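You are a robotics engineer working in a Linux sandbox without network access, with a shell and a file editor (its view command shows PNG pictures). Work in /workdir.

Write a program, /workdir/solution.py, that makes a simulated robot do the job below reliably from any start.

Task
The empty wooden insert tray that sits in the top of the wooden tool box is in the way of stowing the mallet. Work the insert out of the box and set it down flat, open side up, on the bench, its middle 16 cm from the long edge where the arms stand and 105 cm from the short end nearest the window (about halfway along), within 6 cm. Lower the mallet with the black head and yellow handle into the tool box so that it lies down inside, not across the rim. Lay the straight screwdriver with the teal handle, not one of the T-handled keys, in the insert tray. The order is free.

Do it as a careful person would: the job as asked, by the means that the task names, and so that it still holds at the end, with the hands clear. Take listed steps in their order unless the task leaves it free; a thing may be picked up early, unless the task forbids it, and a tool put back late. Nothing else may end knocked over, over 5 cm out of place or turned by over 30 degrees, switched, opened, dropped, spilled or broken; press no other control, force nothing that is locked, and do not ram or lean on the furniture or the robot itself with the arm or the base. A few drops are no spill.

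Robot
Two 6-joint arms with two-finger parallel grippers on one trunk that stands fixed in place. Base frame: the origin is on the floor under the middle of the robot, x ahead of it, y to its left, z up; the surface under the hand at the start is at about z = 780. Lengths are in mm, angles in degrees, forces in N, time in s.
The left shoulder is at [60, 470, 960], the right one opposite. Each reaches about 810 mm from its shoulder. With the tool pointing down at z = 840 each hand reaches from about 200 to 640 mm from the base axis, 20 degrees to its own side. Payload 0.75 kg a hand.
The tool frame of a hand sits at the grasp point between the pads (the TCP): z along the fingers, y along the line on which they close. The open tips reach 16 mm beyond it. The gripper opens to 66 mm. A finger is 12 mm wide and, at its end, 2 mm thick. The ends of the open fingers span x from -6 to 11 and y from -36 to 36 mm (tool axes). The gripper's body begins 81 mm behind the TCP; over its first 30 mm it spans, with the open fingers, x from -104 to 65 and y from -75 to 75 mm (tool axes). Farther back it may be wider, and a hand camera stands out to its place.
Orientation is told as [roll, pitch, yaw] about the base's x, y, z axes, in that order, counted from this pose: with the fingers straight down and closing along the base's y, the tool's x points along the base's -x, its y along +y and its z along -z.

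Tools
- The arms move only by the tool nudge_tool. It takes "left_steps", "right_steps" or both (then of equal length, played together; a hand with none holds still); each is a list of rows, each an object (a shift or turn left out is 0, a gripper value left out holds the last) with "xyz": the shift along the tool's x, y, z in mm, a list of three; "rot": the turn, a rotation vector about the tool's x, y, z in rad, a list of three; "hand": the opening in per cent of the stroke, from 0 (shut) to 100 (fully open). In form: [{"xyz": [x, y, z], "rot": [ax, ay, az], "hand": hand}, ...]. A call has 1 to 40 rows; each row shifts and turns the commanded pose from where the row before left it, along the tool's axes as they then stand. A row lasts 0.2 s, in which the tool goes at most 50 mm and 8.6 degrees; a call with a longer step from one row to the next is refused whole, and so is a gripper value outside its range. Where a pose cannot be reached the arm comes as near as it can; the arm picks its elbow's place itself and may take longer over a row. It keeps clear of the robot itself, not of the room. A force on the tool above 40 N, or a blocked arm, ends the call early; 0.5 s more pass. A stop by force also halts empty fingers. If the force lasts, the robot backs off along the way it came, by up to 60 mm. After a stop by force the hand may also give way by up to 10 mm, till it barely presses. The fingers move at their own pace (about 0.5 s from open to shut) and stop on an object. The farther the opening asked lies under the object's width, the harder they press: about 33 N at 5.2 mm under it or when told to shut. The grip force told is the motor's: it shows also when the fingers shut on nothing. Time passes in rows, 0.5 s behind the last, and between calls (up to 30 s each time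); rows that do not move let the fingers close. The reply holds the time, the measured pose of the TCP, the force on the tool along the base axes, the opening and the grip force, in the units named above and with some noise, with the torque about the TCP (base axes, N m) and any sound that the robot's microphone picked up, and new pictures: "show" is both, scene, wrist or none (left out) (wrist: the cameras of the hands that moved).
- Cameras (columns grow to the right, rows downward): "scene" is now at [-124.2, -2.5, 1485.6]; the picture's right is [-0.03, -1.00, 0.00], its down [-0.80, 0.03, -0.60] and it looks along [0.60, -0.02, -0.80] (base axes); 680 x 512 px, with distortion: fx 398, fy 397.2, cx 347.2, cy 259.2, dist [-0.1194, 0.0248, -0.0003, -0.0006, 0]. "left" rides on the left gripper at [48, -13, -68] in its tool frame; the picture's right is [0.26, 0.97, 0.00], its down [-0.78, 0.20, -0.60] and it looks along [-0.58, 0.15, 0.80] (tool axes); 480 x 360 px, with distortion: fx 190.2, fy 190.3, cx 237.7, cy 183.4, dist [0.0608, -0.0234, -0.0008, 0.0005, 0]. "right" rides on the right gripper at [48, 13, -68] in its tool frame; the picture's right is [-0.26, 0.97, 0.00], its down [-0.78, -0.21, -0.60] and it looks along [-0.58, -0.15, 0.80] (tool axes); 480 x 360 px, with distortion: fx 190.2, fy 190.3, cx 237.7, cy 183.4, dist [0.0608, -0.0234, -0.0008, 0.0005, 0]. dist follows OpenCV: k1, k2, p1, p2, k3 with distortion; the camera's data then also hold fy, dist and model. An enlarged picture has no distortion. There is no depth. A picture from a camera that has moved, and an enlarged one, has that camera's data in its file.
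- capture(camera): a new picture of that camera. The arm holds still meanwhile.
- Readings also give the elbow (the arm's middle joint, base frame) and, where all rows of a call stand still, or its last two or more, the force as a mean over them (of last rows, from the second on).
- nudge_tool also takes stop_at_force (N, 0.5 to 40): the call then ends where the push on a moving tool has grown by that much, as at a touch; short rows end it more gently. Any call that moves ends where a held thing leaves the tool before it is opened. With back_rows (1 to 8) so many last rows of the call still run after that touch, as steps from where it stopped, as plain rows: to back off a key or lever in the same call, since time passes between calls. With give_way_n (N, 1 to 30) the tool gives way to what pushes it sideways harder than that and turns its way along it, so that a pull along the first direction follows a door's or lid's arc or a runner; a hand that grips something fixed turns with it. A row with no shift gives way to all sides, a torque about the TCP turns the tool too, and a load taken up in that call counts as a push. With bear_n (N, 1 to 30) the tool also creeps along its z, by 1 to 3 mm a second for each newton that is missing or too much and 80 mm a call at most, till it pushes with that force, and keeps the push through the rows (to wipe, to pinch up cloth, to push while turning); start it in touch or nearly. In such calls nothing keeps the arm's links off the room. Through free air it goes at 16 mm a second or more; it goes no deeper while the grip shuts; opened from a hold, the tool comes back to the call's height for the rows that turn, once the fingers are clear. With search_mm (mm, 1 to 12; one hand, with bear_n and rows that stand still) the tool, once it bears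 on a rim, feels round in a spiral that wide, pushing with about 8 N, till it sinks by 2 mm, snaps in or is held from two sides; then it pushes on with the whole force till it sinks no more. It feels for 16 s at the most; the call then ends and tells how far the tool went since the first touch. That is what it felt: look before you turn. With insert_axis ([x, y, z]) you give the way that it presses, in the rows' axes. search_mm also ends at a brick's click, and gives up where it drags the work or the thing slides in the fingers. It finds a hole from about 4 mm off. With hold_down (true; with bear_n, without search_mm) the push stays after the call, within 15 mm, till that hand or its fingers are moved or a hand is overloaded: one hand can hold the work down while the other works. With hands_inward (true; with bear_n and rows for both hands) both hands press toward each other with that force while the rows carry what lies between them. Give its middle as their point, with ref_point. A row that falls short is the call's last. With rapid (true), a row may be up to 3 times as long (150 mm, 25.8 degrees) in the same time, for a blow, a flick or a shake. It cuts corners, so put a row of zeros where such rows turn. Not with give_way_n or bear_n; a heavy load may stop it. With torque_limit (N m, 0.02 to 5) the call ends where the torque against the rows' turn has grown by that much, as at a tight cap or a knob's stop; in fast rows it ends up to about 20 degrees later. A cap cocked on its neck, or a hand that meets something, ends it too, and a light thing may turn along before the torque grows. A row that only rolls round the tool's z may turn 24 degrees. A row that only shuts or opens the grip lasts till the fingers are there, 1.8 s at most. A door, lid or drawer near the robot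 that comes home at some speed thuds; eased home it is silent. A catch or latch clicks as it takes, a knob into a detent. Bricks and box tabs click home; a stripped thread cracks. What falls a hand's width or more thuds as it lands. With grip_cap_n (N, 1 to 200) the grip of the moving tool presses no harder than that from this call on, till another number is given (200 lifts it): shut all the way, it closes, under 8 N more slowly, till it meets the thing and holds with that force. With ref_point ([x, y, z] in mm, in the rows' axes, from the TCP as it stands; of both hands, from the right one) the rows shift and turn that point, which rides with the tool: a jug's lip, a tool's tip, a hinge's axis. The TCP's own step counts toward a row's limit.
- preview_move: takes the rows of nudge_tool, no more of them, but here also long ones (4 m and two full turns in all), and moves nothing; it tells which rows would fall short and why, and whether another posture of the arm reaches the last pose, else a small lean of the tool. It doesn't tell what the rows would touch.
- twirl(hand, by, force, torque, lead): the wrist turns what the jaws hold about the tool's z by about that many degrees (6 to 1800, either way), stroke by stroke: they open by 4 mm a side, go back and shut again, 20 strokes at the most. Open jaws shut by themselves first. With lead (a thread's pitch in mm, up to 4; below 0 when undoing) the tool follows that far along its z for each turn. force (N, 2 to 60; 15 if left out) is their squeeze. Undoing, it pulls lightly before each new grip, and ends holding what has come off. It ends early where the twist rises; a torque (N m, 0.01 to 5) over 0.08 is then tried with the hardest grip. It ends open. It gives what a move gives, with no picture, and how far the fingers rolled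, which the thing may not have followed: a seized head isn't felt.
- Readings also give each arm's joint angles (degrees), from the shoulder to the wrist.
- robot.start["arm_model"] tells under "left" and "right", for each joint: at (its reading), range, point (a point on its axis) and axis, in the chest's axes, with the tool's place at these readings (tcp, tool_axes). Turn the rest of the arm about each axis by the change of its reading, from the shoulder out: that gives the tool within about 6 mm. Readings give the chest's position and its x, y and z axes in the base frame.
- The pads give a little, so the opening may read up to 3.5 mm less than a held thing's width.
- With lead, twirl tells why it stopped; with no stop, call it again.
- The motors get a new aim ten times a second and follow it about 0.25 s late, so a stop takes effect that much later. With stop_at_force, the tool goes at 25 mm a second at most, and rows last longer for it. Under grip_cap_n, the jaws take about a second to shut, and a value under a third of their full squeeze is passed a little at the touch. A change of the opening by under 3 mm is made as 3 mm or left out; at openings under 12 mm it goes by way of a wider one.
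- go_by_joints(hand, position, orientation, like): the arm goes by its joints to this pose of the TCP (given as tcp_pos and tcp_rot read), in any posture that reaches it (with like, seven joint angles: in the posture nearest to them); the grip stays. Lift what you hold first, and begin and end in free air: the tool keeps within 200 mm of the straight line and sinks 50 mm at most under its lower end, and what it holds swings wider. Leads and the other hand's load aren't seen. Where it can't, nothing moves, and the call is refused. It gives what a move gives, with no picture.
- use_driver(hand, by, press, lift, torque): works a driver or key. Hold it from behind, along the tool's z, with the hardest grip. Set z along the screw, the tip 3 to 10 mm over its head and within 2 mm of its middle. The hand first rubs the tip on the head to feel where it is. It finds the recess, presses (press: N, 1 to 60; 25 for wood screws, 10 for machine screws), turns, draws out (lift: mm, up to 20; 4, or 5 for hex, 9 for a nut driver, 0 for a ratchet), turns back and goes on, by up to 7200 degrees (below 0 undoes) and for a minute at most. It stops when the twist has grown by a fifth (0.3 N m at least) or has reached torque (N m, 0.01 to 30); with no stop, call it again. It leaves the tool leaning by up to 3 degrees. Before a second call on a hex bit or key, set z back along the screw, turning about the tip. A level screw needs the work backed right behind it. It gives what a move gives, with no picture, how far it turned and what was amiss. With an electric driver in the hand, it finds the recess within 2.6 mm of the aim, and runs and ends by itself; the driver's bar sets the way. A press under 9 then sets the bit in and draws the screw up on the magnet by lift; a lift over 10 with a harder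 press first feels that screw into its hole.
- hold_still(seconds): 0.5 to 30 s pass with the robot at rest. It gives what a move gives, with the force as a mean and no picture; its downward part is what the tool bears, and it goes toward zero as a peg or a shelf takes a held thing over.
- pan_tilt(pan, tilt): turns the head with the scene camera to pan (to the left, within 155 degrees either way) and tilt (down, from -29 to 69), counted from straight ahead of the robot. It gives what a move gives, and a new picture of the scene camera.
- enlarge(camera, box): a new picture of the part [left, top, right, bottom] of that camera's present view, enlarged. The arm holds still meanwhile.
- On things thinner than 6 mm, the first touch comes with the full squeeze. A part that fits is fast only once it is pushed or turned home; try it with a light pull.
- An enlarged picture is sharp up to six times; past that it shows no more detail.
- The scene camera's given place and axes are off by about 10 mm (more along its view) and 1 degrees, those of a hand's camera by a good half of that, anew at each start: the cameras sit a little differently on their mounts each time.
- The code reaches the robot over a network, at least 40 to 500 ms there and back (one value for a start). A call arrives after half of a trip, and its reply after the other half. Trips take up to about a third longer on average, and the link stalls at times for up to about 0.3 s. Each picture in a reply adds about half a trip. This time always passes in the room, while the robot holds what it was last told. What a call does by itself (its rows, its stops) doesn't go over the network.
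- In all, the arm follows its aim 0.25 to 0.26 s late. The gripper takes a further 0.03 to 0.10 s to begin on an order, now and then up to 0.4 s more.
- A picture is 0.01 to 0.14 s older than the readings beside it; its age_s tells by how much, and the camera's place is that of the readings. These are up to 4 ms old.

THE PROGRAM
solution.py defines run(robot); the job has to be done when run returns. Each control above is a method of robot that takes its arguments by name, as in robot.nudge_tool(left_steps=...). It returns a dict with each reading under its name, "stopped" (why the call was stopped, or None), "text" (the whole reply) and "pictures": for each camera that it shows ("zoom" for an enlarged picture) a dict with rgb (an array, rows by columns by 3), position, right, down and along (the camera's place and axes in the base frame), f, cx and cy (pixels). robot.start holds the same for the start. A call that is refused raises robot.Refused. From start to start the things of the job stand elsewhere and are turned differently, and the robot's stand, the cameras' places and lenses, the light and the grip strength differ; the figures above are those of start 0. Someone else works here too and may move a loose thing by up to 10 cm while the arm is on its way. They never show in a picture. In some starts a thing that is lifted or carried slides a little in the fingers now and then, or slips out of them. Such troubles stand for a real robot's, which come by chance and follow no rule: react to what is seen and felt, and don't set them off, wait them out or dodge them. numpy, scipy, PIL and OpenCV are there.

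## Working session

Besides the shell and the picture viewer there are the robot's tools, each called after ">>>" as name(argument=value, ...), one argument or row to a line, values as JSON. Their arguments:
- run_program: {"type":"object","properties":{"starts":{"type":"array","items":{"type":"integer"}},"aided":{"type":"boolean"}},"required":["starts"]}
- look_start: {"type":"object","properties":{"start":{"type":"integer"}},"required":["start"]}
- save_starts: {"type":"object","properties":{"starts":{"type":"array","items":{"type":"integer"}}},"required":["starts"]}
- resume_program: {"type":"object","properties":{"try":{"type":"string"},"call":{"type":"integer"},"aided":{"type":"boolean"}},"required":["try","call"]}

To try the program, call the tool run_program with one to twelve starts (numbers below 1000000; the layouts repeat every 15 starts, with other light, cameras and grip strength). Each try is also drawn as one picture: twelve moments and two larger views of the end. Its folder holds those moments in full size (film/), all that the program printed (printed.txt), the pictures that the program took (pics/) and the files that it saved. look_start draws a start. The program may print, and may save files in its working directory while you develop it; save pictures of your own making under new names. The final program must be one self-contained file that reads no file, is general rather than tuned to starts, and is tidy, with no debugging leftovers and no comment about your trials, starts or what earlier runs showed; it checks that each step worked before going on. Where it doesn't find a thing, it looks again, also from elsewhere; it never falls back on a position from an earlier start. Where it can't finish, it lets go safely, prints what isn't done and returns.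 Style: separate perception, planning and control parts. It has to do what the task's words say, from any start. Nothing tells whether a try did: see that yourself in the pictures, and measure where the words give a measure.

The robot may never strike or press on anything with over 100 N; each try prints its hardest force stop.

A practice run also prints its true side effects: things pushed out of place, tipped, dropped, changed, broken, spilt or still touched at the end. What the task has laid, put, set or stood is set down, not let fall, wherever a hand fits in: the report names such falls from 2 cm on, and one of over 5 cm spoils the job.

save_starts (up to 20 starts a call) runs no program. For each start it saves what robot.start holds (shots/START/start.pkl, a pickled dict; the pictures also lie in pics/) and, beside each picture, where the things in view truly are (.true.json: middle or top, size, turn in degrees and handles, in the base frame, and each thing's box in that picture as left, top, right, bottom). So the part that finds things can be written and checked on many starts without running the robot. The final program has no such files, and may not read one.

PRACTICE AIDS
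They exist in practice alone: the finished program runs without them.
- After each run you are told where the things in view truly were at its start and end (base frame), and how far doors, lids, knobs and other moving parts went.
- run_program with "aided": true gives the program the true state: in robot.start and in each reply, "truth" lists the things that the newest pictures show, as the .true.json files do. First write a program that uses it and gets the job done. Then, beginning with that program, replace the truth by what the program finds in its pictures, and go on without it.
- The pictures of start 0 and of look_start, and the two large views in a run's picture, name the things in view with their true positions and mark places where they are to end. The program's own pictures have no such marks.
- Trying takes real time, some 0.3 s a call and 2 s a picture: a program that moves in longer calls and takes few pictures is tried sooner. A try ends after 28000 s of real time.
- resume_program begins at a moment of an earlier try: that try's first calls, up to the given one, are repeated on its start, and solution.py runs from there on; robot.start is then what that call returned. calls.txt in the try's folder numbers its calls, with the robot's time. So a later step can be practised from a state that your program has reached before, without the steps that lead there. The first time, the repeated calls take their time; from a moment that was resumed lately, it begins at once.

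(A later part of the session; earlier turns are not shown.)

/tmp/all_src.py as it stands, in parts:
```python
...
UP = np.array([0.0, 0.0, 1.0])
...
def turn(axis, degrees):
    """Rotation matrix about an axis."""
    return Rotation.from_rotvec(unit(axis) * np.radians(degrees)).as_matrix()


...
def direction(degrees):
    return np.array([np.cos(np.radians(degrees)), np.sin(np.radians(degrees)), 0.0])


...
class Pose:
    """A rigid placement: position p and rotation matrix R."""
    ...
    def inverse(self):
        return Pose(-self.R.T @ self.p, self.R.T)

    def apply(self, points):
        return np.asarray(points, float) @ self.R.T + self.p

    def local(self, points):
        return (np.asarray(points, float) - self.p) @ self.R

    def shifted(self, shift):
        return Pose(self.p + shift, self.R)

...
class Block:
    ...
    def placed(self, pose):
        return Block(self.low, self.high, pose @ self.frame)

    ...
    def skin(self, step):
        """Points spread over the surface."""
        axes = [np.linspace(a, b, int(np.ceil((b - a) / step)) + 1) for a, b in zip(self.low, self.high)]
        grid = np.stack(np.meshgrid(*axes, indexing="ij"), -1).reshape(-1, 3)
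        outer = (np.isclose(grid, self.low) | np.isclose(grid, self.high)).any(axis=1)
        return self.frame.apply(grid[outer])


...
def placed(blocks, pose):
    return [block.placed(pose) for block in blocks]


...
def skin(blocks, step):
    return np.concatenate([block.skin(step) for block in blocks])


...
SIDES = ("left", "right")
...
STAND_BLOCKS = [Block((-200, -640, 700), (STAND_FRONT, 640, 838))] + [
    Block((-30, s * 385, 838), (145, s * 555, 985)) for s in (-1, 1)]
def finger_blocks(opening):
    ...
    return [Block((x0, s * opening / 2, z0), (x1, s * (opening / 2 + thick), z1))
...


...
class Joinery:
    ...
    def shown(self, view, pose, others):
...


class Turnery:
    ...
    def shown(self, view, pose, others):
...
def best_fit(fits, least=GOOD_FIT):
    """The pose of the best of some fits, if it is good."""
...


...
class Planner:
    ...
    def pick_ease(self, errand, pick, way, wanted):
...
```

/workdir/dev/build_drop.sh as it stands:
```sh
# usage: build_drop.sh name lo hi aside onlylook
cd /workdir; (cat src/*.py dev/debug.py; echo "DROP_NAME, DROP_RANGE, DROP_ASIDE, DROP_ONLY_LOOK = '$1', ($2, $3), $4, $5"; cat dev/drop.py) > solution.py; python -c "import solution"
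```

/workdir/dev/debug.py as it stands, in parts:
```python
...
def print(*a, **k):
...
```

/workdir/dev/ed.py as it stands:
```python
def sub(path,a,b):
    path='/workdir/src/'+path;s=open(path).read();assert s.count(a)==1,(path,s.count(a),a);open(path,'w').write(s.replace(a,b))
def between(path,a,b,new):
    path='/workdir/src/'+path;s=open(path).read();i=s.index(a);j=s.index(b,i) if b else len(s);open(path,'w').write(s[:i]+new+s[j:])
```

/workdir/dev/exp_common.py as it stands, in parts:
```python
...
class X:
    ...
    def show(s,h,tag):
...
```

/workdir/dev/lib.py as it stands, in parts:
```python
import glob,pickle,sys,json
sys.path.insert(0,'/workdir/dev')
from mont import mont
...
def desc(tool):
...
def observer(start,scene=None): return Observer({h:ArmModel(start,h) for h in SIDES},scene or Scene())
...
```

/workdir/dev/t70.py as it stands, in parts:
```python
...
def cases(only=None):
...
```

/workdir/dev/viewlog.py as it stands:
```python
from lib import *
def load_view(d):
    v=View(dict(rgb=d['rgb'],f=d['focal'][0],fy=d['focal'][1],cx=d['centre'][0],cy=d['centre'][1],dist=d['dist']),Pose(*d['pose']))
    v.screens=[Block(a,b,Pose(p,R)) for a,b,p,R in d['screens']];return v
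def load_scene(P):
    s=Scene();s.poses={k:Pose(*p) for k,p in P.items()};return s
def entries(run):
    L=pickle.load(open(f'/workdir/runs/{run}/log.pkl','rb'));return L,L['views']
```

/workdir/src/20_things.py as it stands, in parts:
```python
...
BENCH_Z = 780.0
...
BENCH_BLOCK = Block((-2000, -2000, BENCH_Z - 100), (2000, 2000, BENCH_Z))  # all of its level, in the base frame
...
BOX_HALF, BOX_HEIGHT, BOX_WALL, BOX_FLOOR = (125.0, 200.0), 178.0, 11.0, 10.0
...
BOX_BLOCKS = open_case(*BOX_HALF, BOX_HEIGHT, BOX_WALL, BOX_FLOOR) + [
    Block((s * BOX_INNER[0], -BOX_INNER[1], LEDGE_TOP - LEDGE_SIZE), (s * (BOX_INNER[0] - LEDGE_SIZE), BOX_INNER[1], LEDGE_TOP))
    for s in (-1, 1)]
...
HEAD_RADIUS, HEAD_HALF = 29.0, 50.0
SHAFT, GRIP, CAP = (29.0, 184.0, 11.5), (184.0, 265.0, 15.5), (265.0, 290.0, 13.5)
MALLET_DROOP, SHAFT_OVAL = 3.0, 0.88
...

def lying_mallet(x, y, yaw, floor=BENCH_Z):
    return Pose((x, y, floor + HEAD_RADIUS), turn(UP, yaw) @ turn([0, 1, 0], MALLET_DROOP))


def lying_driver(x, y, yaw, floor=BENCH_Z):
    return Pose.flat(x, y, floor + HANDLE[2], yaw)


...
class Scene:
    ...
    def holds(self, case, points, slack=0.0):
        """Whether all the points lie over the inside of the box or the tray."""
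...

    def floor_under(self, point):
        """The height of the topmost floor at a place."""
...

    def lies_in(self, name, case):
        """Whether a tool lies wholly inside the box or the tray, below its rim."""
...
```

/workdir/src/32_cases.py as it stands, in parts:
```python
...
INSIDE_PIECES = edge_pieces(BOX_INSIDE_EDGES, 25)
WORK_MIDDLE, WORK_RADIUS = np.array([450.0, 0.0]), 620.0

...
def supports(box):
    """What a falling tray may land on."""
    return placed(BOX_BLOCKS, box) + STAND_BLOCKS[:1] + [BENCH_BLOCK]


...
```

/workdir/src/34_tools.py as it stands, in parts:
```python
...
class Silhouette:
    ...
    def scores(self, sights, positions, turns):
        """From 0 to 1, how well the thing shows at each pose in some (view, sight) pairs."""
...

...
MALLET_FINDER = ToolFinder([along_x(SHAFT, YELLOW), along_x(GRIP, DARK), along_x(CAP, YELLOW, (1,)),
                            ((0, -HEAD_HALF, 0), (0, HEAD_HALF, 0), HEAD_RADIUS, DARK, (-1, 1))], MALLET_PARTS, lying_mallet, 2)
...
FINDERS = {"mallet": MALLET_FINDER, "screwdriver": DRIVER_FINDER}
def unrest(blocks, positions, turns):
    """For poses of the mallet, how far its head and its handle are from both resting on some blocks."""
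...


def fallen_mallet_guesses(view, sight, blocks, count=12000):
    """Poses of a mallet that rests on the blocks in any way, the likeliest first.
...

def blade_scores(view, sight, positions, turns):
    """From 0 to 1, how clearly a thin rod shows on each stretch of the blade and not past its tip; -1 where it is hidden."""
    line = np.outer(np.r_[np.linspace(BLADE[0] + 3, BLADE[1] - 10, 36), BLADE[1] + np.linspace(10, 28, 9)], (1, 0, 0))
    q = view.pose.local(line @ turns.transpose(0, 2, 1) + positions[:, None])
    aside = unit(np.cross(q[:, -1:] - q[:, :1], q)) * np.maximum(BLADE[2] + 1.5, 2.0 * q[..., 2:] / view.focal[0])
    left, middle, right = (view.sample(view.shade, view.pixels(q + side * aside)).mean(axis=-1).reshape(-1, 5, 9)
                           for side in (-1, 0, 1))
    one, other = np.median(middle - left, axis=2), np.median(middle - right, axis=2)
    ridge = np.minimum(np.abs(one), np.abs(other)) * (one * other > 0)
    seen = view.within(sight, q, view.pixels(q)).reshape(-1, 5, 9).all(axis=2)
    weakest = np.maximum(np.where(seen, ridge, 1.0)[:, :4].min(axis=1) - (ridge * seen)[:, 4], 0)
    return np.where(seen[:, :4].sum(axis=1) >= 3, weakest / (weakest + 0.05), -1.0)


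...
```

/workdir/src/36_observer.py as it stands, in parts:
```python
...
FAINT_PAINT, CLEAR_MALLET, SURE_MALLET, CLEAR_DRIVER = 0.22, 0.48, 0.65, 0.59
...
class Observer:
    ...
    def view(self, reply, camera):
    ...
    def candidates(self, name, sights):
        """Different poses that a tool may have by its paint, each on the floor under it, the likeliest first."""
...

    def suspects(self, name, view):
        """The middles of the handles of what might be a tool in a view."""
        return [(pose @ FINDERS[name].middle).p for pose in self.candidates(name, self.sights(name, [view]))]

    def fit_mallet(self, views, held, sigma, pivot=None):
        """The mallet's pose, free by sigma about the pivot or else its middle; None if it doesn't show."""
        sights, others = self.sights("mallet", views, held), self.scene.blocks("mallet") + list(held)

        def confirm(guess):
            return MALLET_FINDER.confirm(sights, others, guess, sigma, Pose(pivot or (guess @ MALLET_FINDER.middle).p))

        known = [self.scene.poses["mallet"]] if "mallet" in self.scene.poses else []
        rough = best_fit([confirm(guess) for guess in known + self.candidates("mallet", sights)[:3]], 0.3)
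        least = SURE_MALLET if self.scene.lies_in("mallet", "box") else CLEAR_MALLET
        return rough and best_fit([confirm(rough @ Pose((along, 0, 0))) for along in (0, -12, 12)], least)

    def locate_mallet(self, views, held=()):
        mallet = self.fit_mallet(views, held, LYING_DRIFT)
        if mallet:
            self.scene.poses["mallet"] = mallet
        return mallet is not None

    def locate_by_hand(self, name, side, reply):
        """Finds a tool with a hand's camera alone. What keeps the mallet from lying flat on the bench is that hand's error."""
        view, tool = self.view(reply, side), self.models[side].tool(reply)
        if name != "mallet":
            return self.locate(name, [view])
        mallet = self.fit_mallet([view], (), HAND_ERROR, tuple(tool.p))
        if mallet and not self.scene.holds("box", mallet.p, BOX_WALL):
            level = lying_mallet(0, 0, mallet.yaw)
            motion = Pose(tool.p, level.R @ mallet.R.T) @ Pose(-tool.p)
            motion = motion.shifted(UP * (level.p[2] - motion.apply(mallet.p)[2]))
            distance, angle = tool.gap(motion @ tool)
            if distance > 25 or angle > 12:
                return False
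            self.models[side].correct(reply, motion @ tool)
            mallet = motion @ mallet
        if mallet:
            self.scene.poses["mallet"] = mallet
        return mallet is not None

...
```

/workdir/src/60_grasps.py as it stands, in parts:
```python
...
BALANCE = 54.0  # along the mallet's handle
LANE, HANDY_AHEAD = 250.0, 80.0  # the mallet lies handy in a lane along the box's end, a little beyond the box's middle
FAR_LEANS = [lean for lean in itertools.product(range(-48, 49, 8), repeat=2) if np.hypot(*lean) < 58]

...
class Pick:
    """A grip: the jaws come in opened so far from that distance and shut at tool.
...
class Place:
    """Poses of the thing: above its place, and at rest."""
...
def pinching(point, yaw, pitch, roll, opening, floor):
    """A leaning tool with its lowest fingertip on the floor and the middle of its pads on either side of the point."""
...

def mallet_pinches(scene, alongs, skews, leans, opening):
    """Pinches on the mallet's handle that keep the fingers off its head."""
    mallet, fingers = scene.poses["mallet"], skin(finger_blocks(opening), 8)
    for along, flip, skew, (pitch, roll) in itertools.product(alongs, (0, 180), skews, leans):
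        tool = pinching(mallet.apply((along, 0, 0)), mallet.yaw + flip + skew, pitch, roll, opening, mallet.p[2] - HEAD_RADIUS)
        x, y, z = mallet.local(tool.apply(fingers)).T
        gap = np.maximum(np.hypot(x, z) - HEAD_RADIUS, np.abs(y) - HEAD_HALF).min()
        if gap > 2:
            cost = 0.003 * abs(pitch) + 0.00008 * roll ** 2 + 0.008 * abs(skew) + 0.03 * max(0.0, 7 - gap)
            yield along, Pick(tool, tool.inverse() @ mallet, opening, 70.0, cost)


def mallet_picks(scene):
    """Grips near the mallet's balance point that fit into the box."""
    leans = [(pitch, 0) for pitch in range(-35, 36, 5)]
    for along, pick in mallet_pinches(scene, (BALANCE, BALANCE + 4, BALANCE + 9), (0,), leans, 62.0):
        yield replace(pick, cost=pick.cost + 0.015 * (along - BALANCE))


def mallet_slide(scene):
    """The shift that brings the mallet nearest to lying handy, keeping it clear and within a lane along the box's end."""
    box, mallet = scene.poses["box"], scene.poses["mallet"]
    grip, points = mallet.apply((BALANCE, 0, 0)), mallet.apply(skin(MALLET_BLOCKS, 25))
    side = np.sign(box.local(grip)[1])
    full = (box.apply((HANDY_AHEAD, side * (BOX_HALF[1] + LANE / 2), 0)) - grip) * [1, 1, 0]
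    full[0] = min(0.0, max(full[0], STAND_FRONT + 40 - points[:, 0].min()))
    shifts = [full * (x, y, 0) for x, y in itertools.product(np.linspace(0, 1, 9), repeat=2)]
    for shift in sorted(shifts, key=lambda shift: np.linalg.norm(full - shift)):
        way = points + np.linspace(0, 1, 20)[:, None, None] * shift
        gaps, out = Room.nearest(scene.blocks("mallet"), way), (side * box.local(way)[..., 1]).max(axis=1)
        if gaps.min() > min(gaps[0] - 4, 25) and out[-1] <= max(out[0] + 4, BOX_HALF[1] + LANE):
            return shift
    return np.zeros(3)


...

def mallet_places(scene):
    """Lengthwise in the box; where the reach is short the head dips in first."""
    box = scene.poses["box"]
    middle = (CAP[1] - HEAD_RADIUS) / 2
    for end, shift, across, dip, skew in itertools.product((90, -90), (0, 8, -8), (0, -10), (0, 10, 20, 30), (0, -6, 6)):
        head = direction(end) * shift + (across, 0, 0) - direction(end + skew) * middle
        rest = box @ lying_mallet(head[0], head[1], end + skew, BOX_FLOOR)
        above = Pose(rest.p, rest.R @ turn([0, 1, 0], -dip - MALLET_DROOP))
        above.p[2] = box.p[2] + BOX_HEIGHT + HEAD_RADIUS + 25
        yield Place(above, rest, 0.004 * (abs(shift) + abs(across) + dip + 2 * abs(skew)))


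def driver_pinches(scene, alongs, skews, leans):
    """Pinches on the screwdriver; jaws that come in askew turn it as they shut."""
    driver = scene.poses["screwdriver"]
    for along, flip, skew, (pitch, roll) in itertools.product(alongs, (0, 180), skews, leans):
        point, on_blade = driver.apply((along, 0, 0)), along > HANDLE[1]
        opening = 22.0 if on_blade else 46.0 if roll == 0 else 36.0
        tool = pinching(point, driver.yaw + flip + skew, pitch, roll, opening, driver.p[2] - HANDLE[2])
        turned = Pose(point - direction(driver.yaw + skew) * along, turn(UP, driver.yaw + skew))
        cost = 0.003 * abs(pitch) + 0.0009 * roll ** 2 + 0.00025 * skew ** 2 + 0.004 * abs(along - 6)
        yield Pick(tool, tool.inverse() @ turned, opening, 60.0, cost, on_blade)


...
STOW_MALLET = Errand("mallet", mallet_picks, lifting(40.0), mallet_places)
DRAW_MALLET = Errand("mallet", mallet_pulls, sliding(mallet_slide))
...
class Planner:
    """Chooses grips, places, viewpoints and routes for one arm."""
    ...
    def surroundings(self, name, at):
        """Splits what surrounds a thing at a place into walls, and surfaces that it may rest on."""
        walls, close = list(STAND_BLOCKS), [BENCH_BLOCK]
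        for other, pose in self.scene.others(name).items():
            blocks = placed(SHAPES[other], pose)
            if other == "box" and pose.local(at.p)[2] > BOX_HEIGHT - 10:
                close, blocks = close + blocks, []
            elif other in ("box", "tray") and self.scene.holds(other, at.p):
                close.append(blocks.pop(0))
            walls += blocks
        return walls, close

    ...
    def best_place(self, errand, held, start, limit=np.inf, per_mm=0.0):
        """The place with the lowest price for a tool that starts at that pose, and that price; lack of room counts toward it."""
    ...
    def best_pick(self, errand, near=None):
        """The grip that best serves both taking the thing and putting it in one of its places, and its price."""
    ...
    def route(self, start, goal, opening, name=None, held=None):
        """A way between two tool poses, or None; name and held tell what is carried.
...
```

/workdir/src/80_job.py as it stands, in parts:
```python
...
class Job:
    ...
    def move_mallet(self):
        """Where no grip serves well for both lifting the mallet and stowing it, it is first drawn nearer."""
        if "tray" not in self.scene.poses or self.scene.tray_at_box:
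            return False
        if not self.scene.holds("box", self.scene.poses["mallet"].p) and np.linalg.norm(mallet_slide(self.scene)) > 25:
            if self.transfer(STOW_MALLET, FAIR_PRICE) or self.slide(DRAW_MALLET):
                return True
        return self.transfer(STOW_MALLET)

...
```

```bash
cd /workdir && python - <<'E'
import sys; sys.path.insert(0,'/workdir/dev')
from ed import *
between('20_things.py','def lying_mallet(','def lying_driver','''def lying_mallet(x, y, yaw, floor=BENCH_Z, roll=0.0):
    """The mallet on a floor; rolled by 90 degrees its head stands on end."""
    upright = abs(np.sin(np.radians(roll)))
    return Pose((x, y, floor + HEAD_RADIUS + upright * (HEAD_HALF - HEAD_RADIUS)),
                turn(UP, yaw) @ turn([0, 1, 0], MALLET_DROOP * (1 + upright)) @ turn([1, 0, 0], roll))


def mallet_roll(mallet):
    return float(np.degrees(np.arctan2(*mallet.R[2, 1:])))


def aslant(mallet):
    """Whether the mallet lies other than flat, with its head on its side, on the bench or on the box's floor."""
    return mallet.tilt > 15 or mallet.p[2] > BENCH_Z + HEAD_RADIUS + 40


''')
between('34_tools.py','def blade_scores(','def blade_scores(','''def find_fallen_mallet(sights, others, likely):
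    """The best of some likely poses and of all in which the mallet may rest aslant, or None."""
    blocks, fits = others + GROUND, []
    for guess in likely + fallen_mallet_guesses(*sights[0], blocks)[:5]:
        pose, edges = MALLET_FINDER.confirm(sights, others, guess, (5, 5, 5, 6, 3, 3), guess @ MALLET_FINDER.middle)
        at = pose.p[None], pose.R[None]
        score = edges + MALLET_FINDER.whole.scores(sights, *at)[0] - 0.004 * unrest(blocks, *at)[0] + 0.08 * (guess in likely)
        if len(MALLET_FINDER.shape.shown(sights[0][0], pose, others)) > 20:
            fits.append((pose @ Pose(R=turn([1, 0, 0], 180 * (not -45 < mallet_roll(pose) < 135))), score))
    return best_fit(fits, 0.92)


''')
sub('32_cases.py','''    return placed(BOX_BLOCKS, box) + STAND_BLOCKS[:1] + [BENCH_BLOCK]''','''    return placed(BOX_BLOCKS, box) + GROUND''')
sub('32_cases.py','''WORK_MIDDLE, WORK_RADIUS =''','''GROUND = [BENCH_BLOCK, STAND_BLOCKS[0]]
WORK_MIDDLE, WORK_RADIUS =''')
between('36_observer.py','    def suspects(','    def locate_mallet','''    def suspects(self, name, view):
        """The middles of the handles of what might be a tool in a view."""
        sights = self.sights(name, [view])
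        poses = self.candidates(name, sights)
        if name == "mallet" and name in self.scene.fallen:
            poses = fallen_mallet_guesses(*sights[0], self.scene.blocks(name) + GROUND)[:1] + poses
        return [(pose @ FINDERS[name].middle).p for pose in poses]

    def fit_mallet(self, views, held, sigma, pivot=None):
        """The mallet's pose, or None if it doesn't show. A flat one is free by sigma about the pivot, or else its middle."""
        sights, others = self.sights("mallet", views, held), self.scene.blocks("mallet") + list(held)

        def confirm(guess):
            return MALLET_FINDER.confirm(sights, others, guess, sigma, Pose(pivot or (guess @ MALLET_FINDER.middle).p))

        guesses = ([self.scene.poses["mallet"]] if "mallet" in self.scene.poses else []) + self.candidates("mallet", sights)[:3]
        if "mallet" in self.scene.fallen:
            mallet = find_fallen_mallet(sights, others, guesses)
            if mallet is None or aslant(mallet):
                return mallet
            guesses = [lying_mallet(*mallet.p[:2], mallet.yaw, self.scene.floor_under(mallet.p))]
        rough = best_fit([confirm(guess) for guess in guesses], 0.3)
        least = SURE_MALLET if self.scene.lies_in("mallet", "box") else CLEAR_MALLET
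        return rough and best_fit([confirm(rough @ Pose((along, 0, 0))) for along in (0, -12, 12)], least)

''')
sub('36_observer.py','''        if mallet and not self.scene.holds("box", mallet.p, BOX_WALL):''','''        if mallet and not self.scene.holds("box", mallet.p, BOX_WALL) and not (name in self.scene.fallen and aslant(mallet)):''')
between('60_grasps.py','def mallet_pinches(','def mallet_slide','''def mallet_pinches(scene, alongs, skews, leans, opening):
    """Pinches on the mallet's handle that keep the fingers off its head; they lean from the handle, however that slopes."""
    mallet, flat, fingers = scene.poses["mallet"], lying_mallet(0, 0, 0), skin(finger_blocks(opening), 8)
    frame = mallet @ Pose(R=turn([1, 0, 0], -mallet_roll(mallet))) @ flat.inverse()
    for along, flip, skew, (pitch, roll) in itertools.product(alongs, (0, 180), skews, leans):
        tool = frame @ pinching(flat.apply((along, 0, 0)), flip + skew, pitch, roll, opening, BENCH_Z)
        x, y, z = mallet.local(tool.apply(fingers)).T
        gap = np.maximum(np.hypot(x, z) - HEAD_RADIUS, np.abs(y) - HEAD_HALF).min()
        if gap > 2:
            cost = 0.003 * abs(pitch) + 0.00008 * roll ** 2 + 0.008 * abs(skew) + 0.03 * max(0.0, 7 - gap)
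            yield along, Pick(tool, tool.inverse() @ mallet, opening, 70.0, cost, firm=not aslant(mallet))


def mallet_picks(scene):
    """Grips near the mallet's balance point that fit into the box; one that has fallen may leave less room and choice."""
    leans = [(pitch, 0) for pitch in range(-35, 36, 5)]
    pinches = list(mallet_pinches(scene, (BALANCE, BALANCE + 4, BALANCE + 9), (0,), leans, 62.0))
    if "mallet" in scene.fallen:
        pinches += mallet_pinches(scene, (BALANCE + 5, BALANCE + 14, BALANCE + 24), (0,), leans, 42.0)
    return [replace(pick, cost=pick.cost + 0.015 * (along - BALANCE)) for along, pick in pinches]


''')
between('60_grasps.py','def mallet_places(','def driver_pinches','''def mallet_places(scene):
    """Lengthwise in the box, and rolled as it is if that is far from flat; where the reach is short the head dips in first."""
    box, roll = scene.poses["box"], mallet_roll(scene.poses["mallet"])
    middle = (CAP[1] - HEAD_RADIUS) / 2
    for end, shift, across, dip, skew in itertools.product((90, -90), (0, 8, -8), (0, -10), (0, 10, 20, 30), (0, -6, 6)):
        head = direction(end) * shift + (across, 0, 0) - direction(end + skew) * middle
        rest = box @ lying_mallet(head[0], head[1], end + skew, BOX_FLOOR, roll * (abs(roll) > 15))
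        above = Pose(rest.p + (BOX_HEIGHT - BOX_FLOOR + 25) * UP, turn(direction(rest.yaw - 90), dip + MALLET_DROOP) @ rest.R)
        yield Place(above, rest, 0.004 * (abs(shift) + abs(across) + dip + 2 * abs(skew)))


''')
sub('60_grasps.py','''            if other == "box" and pose.local(at.p)[2] > BOX_HEIGHT - 10:''','''            if (name, other) == ("tray", "box") and pose.local(at.p)[2] > BOX_HEIGHT - 10:''')
E
cat dev/drop.py; cat > dev/t73.py <<'E'
from t70 import *
for run,calls in {'028_start180':(79,208),'028_start186':(80,121),'028_start189':(90,96),'028_start190':(110,130),'029_start198':(95,131),'028_start187':(119,)}.items():
  if len(sys.argv)>1 and run[-3:] not in sys.argv: continue
  L,V=entries(run)
  for _,e,t in cases([run]):
    if e[0] not in calls: continue
    s=load_scene(e[4]);v=load_view(e[3][0]);s.poses.pop('mallet',None);s.fallen['mallet']=Pose();o=observer(L['start'],s)
    ok=o.locate_mallet([v])
    if not ok: print(run,e[0],'not found');continue
    m=s.poses['mallet'];print(run,e[0],m,'roll %.0f'%mallet_roll(m),'err',m.apply((130.5,0,0))-t['centre'],'slide',mallet_slide(s))
    for er in (STOW_MALLET,DRAW_MALLET):
      for h in SIDES:
        t0=time.time();P=Planner(o.models[h],s);pick,price=P.best_pick(er)
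        if pick:
            r=''
            if er.places:
                lift=er.motions(s)[-1]@pick.tool;pl,_=P.best_place(er,pick.held,lift,per_mm=0.001);r=P.route(lift,pl.above@pick.held.inverse(),20,'mallet',pick.held);r=r and len(r)
            print('   ',h,'stow' if er.places else 'draw',f'{price:.2f}',desc(pick.tool),pick.opening,'along %.0f'%pick.held.inverse().p[0],'route',r,f'{time.time()-t0:.0f}s')
E
(python dev/t73.py 180 186 189 > /tmp/a.txt 2>&1 &) ; python dev/t73.py 190 198 187 > /tmp/b.txt 2>&1; while pgrep -f t73.py >/dev/null; do sleep 2; done; cat /tmp/a.txt /tmp/b.txt
```

```text
# ---- development only: lets go of the load on purpose, to practise the recovery
import os
_rng = np.random.default_rng(int.from_bytes(os.urandom(4), 'little'))
_DROPPED = []
_travel = Job.travel
def _drop_travel(self, arm, goal, load=None, within=None):
    if not load or load.name != DROP_NAME or _DROPPED:
        return _travel(self, arm, goal, load, within)
    _DROPPED.append(1)
    route = self.planners[arm.side].route(arm.tool, goal, arm.opening, load.name, load.held)
    poses = Track(route, 5.0, 2.0).poses()
    share = _rng.uniform(*DROP_RANGE)
    aside = _rng.normal(0, DROP_ASIDE)
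    poses = poses[1:max(2, int(share * len(poses)))]
    poses = [p.shifted((aside * (i + 1) / len(poses), 0, 0)) for i, p in enumerate(poses)]
    arm.steer(poses[3::4] + poses[-1:], Arm.CAREFUL)
    print(f"DROP at share {share:.2f} aside {aside:.1f}: {self.scene.poses['box'].inverse() @ arm.tool @ load.held}")
    arm.set_jaws(arm.opening + 9)
    arm.move([arm.tool.shifted(25 * UP)])
    arm.set_jaws(0)
    self.check_grip(arm, load)
Job.travel = _drop_travel
class _Enough(Exception): pass
_stock = Job.take_stock
def _drop_stock(self, doubted=()):
    if _DROPPED and DROP_ONLY_LOOK:
        self.park()
        v = self.head_view(*HEAD_VIEWS[0]); self.observer.locate('tray', [v])
        for side, y, yaw in (('left', 150, 150), ('right', -100, -150)):
            arm = self.arms[side]; arm.set_jaws(STROKE)
            box = self.scene.poses['box']
            with contextlib.suppress(Setback):
                self.travel(arm, leaning_tool(box.apply((-40, y, 300)), yaw, 20))
                self.observer.locate('tray', self.glance(arm))
            self.park()
        raise _Enough()
    _stock(self, doubted)
    if _DROPPED and DROP_NAME not in self.undone(): raise _Enough()
Job.take_stock = _drop_stock
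_work = Job.work
def _drop_work(self):
    _DROPPED.clear()
    try: return _work(self)
    except _Enough: return ['practice ended early']
Job.work = _drop_work
028_start180 79 [440.4, -188.2, 999.2] [-31.8, 40.8, 127.9] roll -32 err [-13.2  -4.3   6.8] slide [ 0. -0. -0.]
    left draw 0.22 [ 373.6 -102.2  900.8] xyaw 128 tilt 46 to 128 44.0 along 147 route  4s
    right draw 0.22 [ 372.6 -100.8  902.2] xyaw 129 tilt 31 to 144 44.0 along 147 route  6s
028_start180 208 [462.9, -181.3, 987.5] [10.8, 40.0, 141.0] roll 11 err [ 0.2 -8.4 -3.4] slide [-11.4 -48.3  -0. ]
    left draw 0.58 [ 374.5 -108.8  894.7] xyaw 144 tilt 47 to 119 44.0 along 147 route  5s
    right draw 0.50 [ 374.8 -111.7  891.9] xyaw 112 tilt 27 to 133 44.0 along 147 route  15s
028_start186 80 [465.3, -183.8, 994.6] [73.9, 41.9, 121.4] roll 74 err [-7.3 -2.9  0.4] slide [   0.  -197.6   -0. ]
028_start186 121 [478.6, -184.1, 989.8] [0.7, 41.1, 123.6] roll 1 err [-1.8 -7.2 -3. ] slide [  0.  -73.7  -0. ]
    left draw 0.84 [387.8 -41.5 853.3] xyaw 111 tilt 47 to 88 44.0 along 217 route  7s
    right draw 0.77 [417.5 -93.7 889.2] xyaw 98 tilt 24 to 140 44.0 along 148 route  16s
028_start189 90 [434.7, -351.5, 810.1] [2.7, -50.9, 64.5] roll 3 err [-0.8 -3.2 -3.7] slide [  0.  -31.8  -0. ]
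    right stow 0.08 [ 453.4 -312.4  849. ] xyaw -116 tilt 54 to -116 62.0 along 57 route 5 1s
    right draw 0.00 [ 451.9 -315.6  844.1] xyaw 64 tilt 54 to -116 44.0 along 51 route  3s
028_start189 96 [436.4, -353.9, 815.6] [0.8, -51.1, 65.4] roll 1 err [-0.5 -5.3  2.1] slide [  0.  -29.6  -0. ]
    right stow 0.04 [ 454.3 -314.6  854.6] xyaw -115 tilt 54 to -115 62.0 along 57 route 5 1s
    right draw 0.00 [ 452.9 -317.8  849.8] xyaw 65 tilt 54 to -115 44.0 along 51 route  3s
028_start190 110 [451.1, -262.5, 836.3] [91.4, 7.0, 28.2] roll 91 err [-7.8  8.7  5.4] slide [ -35.5 -105.2   -0. ]
    right draw 0.54 [ 585.2 -201.7  827. ] xyaw -170 tilt 50 to -90 44.0 along 147 route  6s
028_start190 130 [359.1, -347.7, 834.6] [89.3, 9.3, 16.3] roll 89 err [-10.3   5.4  -1.4] slide [ 0.  -9.6 -0. ]
    right stow 0.37 [ 410.7 -332.6  816.9] xyaw -164 tilt 16 to 16 62.0 along 56 route 5 1s
    right draw 0.05 [ 421.1 -328.8  818.7] xyaw -163 tilt 16 to -13 44.0 along 67 route  3s
029_start198 95 [394.3, -274.9, 833.5] [118.8, 7.8, 14.6] roll 119 err [14.4 -9.4  0.7] slide [-17.1 -81.4  -0. ]
    right draw 0.26 [ 541.2 -238.9  817.6] xyaw -169 tilt 24 to -84 44.0 along 152 route  5s
029_start198 131 [347.5, -352.6, 836.2] [88.7, 8.3, 10.3] roll 89 err [ 7.5 -6.5  2.4] slide [ 0.   0.2 -0. ]
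    right stow 0.13 [ 400.7 -342.9  819.4] xyaw -170 tilt 15 to 10 62.0 along 56 route 5 1s
    right draw 0.05 [ 399.8 -343.1  819.4] xyaw -170 tilt 21 to 10 44.0 along 55 route  3s
028_start187 119 [464.2, -149.4, 839.8] [88.3, 5.7, 82.3] roll 88 err [-13.5  -8.7   7.7] slide [   0.  -252.4   -0. ]
```

```bash
cd /workdir && cat > dev/t74.py <<'E'
from t70 import *
for run,calls in {'028_start180':(208,),'028_start186':(121,)}.items():
  L,V=entries(run)
  for _,e,t in cases([run]):
    if e[0] not in calls: continue
    s=load_scene(e[4]);v=load_view(e[3][0]);s.poses.pop('mallet',None);s.fallen['mallet']=Pose();o=observer(L['start'],s)
    o.locate_mallet([v]);m=s.poses['mallet'];print(s.poses['box'].inverse()@m)
    P=Planner(o.models['right'],s)
    for along in (59,68,78,90,100,110):
      for op in (42.,34.):
        best=(-9,)
        for _,p in mallet_pinches(s,(along,),(0,-12,12),[(a,b) for a in range(-35,36,7) for b in (0,-12,12,-24,24)],op):
            ease=P.pick_ease(STOW_MALLET,p,[p.tool.shifted(40*UP)],-9)
            if ease>best[0]: best=(ease,desc(p.tool),p.cost)
        print(along,op,best)
E
python dev/t74.py | cut -c1-150
```

```text
[124.0, -157.8, 207.5] [10.8, 40.0, 140.8]
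59 42.0 (np.float64(0.020488980128646403), '[ 426.5 -151.9  946.8] xyaw -27 tilt 45 to 177', np.float64(0.30858248745659594))
59 34.0 (np.float64(0.010611226199105204), '[ 431.7 -154.   949.6] xyaw 153 tilt 45 to 177', np.float64(0.21788339309232596))
68 42.0 (np.float64(0.3317520227517457), '[ 425.1 -149.5  944.8] xyaw 158 tilt 32 to -175', np.float64(0.305333509953182))
68 34.0 (np.float64(0.2671357529984192), '[ 426.4 -149.5  943.3] xyaw 156 tilt 39 to -179', np.float64(0.16391646729207354))
78 42.0 (np.float64(0.3913394747084337), '[ 417.8 -144.7  939.9] xyaw 150 tilt 52 to 175', 0.18408000000000002)
78 34.0 (np.float64(0.31538736812676404), '[ 419.  -144.8  939.1] xyaw 146 tilt 59 to 172', 0.20508)
90 42.0 (np.float64(0.4412017614882672), '[ 409.6 -138.7  932.8] xyaw 146 tilt 59 to 172', 0.20508)
90 34.0 (np.float64(0.472505411062838), '[ 412.3 -138.9  930.3] xyaw 158 tilt 32 to -175', 0.16308)
100 42.0 (np.float64(0.5977936058642284), '[ 403.7 -134.   926.6] xyaw 150 tilt 52 to 175', 0.18408000000000002)
100 34.0 (np.float64(0.6237904658621726), '[ 402.3 -132.5  919.2] xyaw -24 tilt 29 to 162', 0.12852)
110 42.0 (np.float64(0.8195664237968725), '[ 395.7 -127.5  914. ] xyaw -24 tilt 29 to 162', 0.12852)
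110 34.0 (np.float64(0.8646715692620421), '[ 396.1 -127.6  913.2] xyaw -24 tilt 29 to 162', 0.12852)
[91.0, -162.3, 209.8] [0.7, 41.1, 123.8]
59 42.0 (np.float64(0.6658153016212423), '[ 455.4 -148.6  953.4] xyaw 123 tilt 67 to 153', 0.22608)
59 34.0 (np.float64(0.6832805583143086), '[ 457.1 -149.4  952.6] xyaw 123 tilt 67 to 153', 0.22608)
68 42.0 (np.float64(0.7536979857913171), '[ 451.6 -143.9  946.3] xyaw 117 tilt 38 to 169', 0.18408000000000002)
68 34.0 (np.float64(0.7445756470400916), '[ 452.7 -144.1  944.8] xyaw 117 tilt 38 to 169', 0.18408000000000002)
78 42.0 (np.float64(0.7471653624027231), '[ 447.  -136.4  941.1] xyaw 133 tilt 53 to 157', 0.18408000000000002)
78 34.0 (np.float64(0.7315089937005305), '[ 448.4 -137.   940. ] xyaw 133 tilt 53 to 157', 0.18408000000000002)
90 42.0 (np.float64(0.8048811899343238), '[ 438.6 -125.9  929.8] xyaw -39 tilt 33 to 166', 0.16308)
90 34.0 (np.float64(0.8387707250386736), '[ 443.6 -129.4  931.3] xyaw 141 tilt 33 to 166', 0.16308)
100 42.0 (np.float64(0.935398302896434), '[ 437.1 -123.6  926.7] xyaw 117 tilt 38 to 169', 0.18408000000000002)
100 34.0 (np.float64(0.9857793119722174), '[ 438.2 -123.8  925.3] xyaw 117 tilt 38 to 169', 0.18408000000000002)
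110 42.0 (1.0, '[ 429.9 -112.6  918.6] xyaw -60 tilt 33 to 179', 0.20508)
110 34.0 (1.0, '[ 431.  -112.6  917. ] xyaw -60 tilt 33 to 179', 0.20508)
```

```bash
cd /workdir && python - <<'E'
import sys; sys.path.insert(0,'/workdir/dev')
from ed import *
between('60_grasps.py','def mallet_picks(','def mallet_slide','''def mallet_picks(scene):
    """Grips near the mallet's balance point that fit into the box; more of them for one that has fallen among other things."""
    pitches = range(-35, 36, 5)
    pinches = list(mallet_pinches(scene, BALANCE + np.array([0, 4, 9]), (0,), itertools.product(pitches, (0,)), 62.0))
    if "mallet" in scene.fallen:
        pinches += mallet_pinches(scene, BALANCE + np.array([5, 14, 24]), (0,), itertools.product(pitches, SIDE_LEANS), 42.0)
    return [replace(pick, cost=pick.cost + 0.015 * (along - BALANCE)) for along, pick in pinches]


''')
between('60_grasps.py','def mallet_places(','def driver_pinches','''def mallet_places(scene):
    """Lengthwise in the box; where the reach is short the head dips in first. One that has fallen may have to stay rolled."""
    box, rolls = scene.poses["box"], {0.0}
    if "mallet" in scene.fallen:
        rolls = {roll * (abs(roll) > 12) for roll in mallet_roll(scene.poses["mallet"]) + np.array(SIDE_LEANS)}
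    middle = (CAP[1] - HEAD_RADIUS) / 2
    for end, shift, across, dip, skew, roll in itertools.product((90, -90), (0, 8, -8), (0, -10), (0, 10, 20, 30), (0, -6, 6), rolls):
        head = direction(end) * shift + (across, 0, 0) - direction(end + skew) * middle
        rest = box @ lying_mallet(head[0], head[1], end + skew, BOX_FLOOR, roll)
        above = Pose(rest.p + (BOX_HEIGHT - BOX_FLOOR + 25) * UP, turn(direction(rest.yaw - 90), dip + MALLET_DROOP) @ rest.R)
        yield Place(above, rest, 0.004 * (abs(shift) + abs(across) + dip + 2 * abs(skew)) + 0.001 * abs(roll))


''')
sub('60_grasps.py','''FAR_LEANS = [''','''SIDE_LEANS = (0, -20, 20)
FAR_LEANS = [''')
E
sed -i 's/for er in (STOW_MALLET,DRAW_MALLET)/for er in (STOW_MALLET,)/' dev/t73.py
(python dev/t73.py 180 186 189 > /tmp/a.txt 2>&1 &) ; python dev/t73.py 190 198 187 > /tmp/b.txt 2>&1; while pgrep -f t73.py >/dev/null; do sleep 2; done; cat /tmp/a.txt /tmp/b.txt | cut -c1-130
```

```text
028_start180 79 [440.4, -188.2, 999.2] [-31.8, 40.8, 127.9] roll -32 err [-13.2  -4.3   6.8] slide [ 0. -0. -0.]
    left stow 2.24 [ 405.2 -143.3  950.5] xyaw 111 tilt 66 to 148 42.0 along 75 route 3 6s
    right stow 1.00 [ 412.6 -151.4  957.3] xyaw -50 tilt 38 to 162 42.0 along 62 route 5 13s
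028_start180 208 [462.9, -181.3, 987.5] [10.8, 40.0, 141.0] roll 11 err [ 0.2 -8.4 -3.4] slide [-11.4 -48.3  -0. ]
    right stow 1.24 [ 419.3 -145.4  938. ] xyaw 141 tilt 41 to 172 42.0 along 75 route 5 2s
028_start186 80 [465.3, -183.8, 994.6] [73.9, 41.9, 121.4] roll 74 err [-7.3 -2.9  0.4] slide [   0.  -197.6   -0. ]
    left stow 2.14 [ 436.3 -136.   944.9] xyaw 155 tilt 76 to 105 42.0 along 75 route 5 5s
    right stow 0.66 [ 442.7 -145.1  951.4] xyaw -59 tilt 43 to 152 42.0 along 62 route 5 11s
028_start186 121 [478.6, -184.1, 989.8] [0.7, 41.1, 123.6] roll 1 err [-1.8 -7.2 -3. ] slide [  0.  -73.7  -0. ]
    right stow 0.78 [ 453.8 -145.6  947.7] xyaw -54 tilt 38 to 157 42.0 along 62 route 5 5s
028_start189 90 [434.7, -351.5, 810.1] [2.7, -50.9, 64.5] roll 3 err [-0.8 -3.2 -3.7] slide [  0.  -31.8  -0. ]
    right stow 0.08 [ 453.4 -312.4  849. ] xyaw -116 tilt 54 to -116 62.0 along 57 route 5 3s
028_start189 96 [436.4, -353.9, 815.6] [0.8, -51.1, 65.4] roll 1 err [-0.5 -5.3  2.1] slide [  0.  -29.6  -0. ]
    right stow 0.04 [ 454.3 -314.6  854.6] xyaw -115 tilt 54 to -115 62.0 along 57 route 5 3s
028_start190 110 [451.1, -262.5, 836.3] [91.4, 7.0, 28.2] roll 91 err [-7.8  8.7  5.4] slide [ -35.5 -105.2   -0. ]
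028_start190 130 [359.1, -347.7, 834.6] [89.3, 9.3, 16.3] roll 89 err [-10.3   5.4  -1.4] slide [ 0.  -9.6 -0. ]
    right stow 0.46 [ 410.7 -332.6  816.9] xyaw -164 tilt 16 to 16 62.0 along 56 route 5 6s
029_start198 95 [394.3, -274.9, 833.5] [118.8, 7.8, 14.6] roll 119 err [14.4 -9.4  0.7] slide [-17.1 -81.4  -0. ]
029_start198 131 [347.5, -352.6, 836.2] [88.7, 8.3, 10.3] roll 89 err [ 7.5 -6.5  2.4] slide [ 0.   0.2 -0. ]
    right stow 0.22 [ 400.7 -342.9  819.4] xyaw -170 tilt 15 to 10 62.0 along 56 route 5 3s
028_start187 119 [464.2, -149.4, 839.8] [88.3, 5.7, 82.3] roll 88 err [-13.5  -8.7   7.7] slide [   0.  -252.4   -0. ]
    right stow 1.53 [474.3 -79.6 830.9] xyaw -98 tilt 20 to 165 42.0 along 71 route 2 19s
```

```bash
cd /workdir && python - <<'E'
import sys; sys.path.insert(0,'/workdir/dev')
from ed import *
sub('80_job.py','''        if not self.scene.holds("box", self.scene.poses["mallet"].p) and np.linalg.norm(mallet_slide(self.scene)) > 25:
''','''        head = self.scene.poses["mallet"].p
        on_bench = not self.scene.holds("box", head) and head[2] < BENCH_Z + 2 * HEAD_HALF
        if on_bench and np.linalg.norm(mallet_slide(self.scene)) > 25:
''')
E
sh dev/build_drop.sh mallet 0.35 0.8 10 False
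```

```text
(no output)
```

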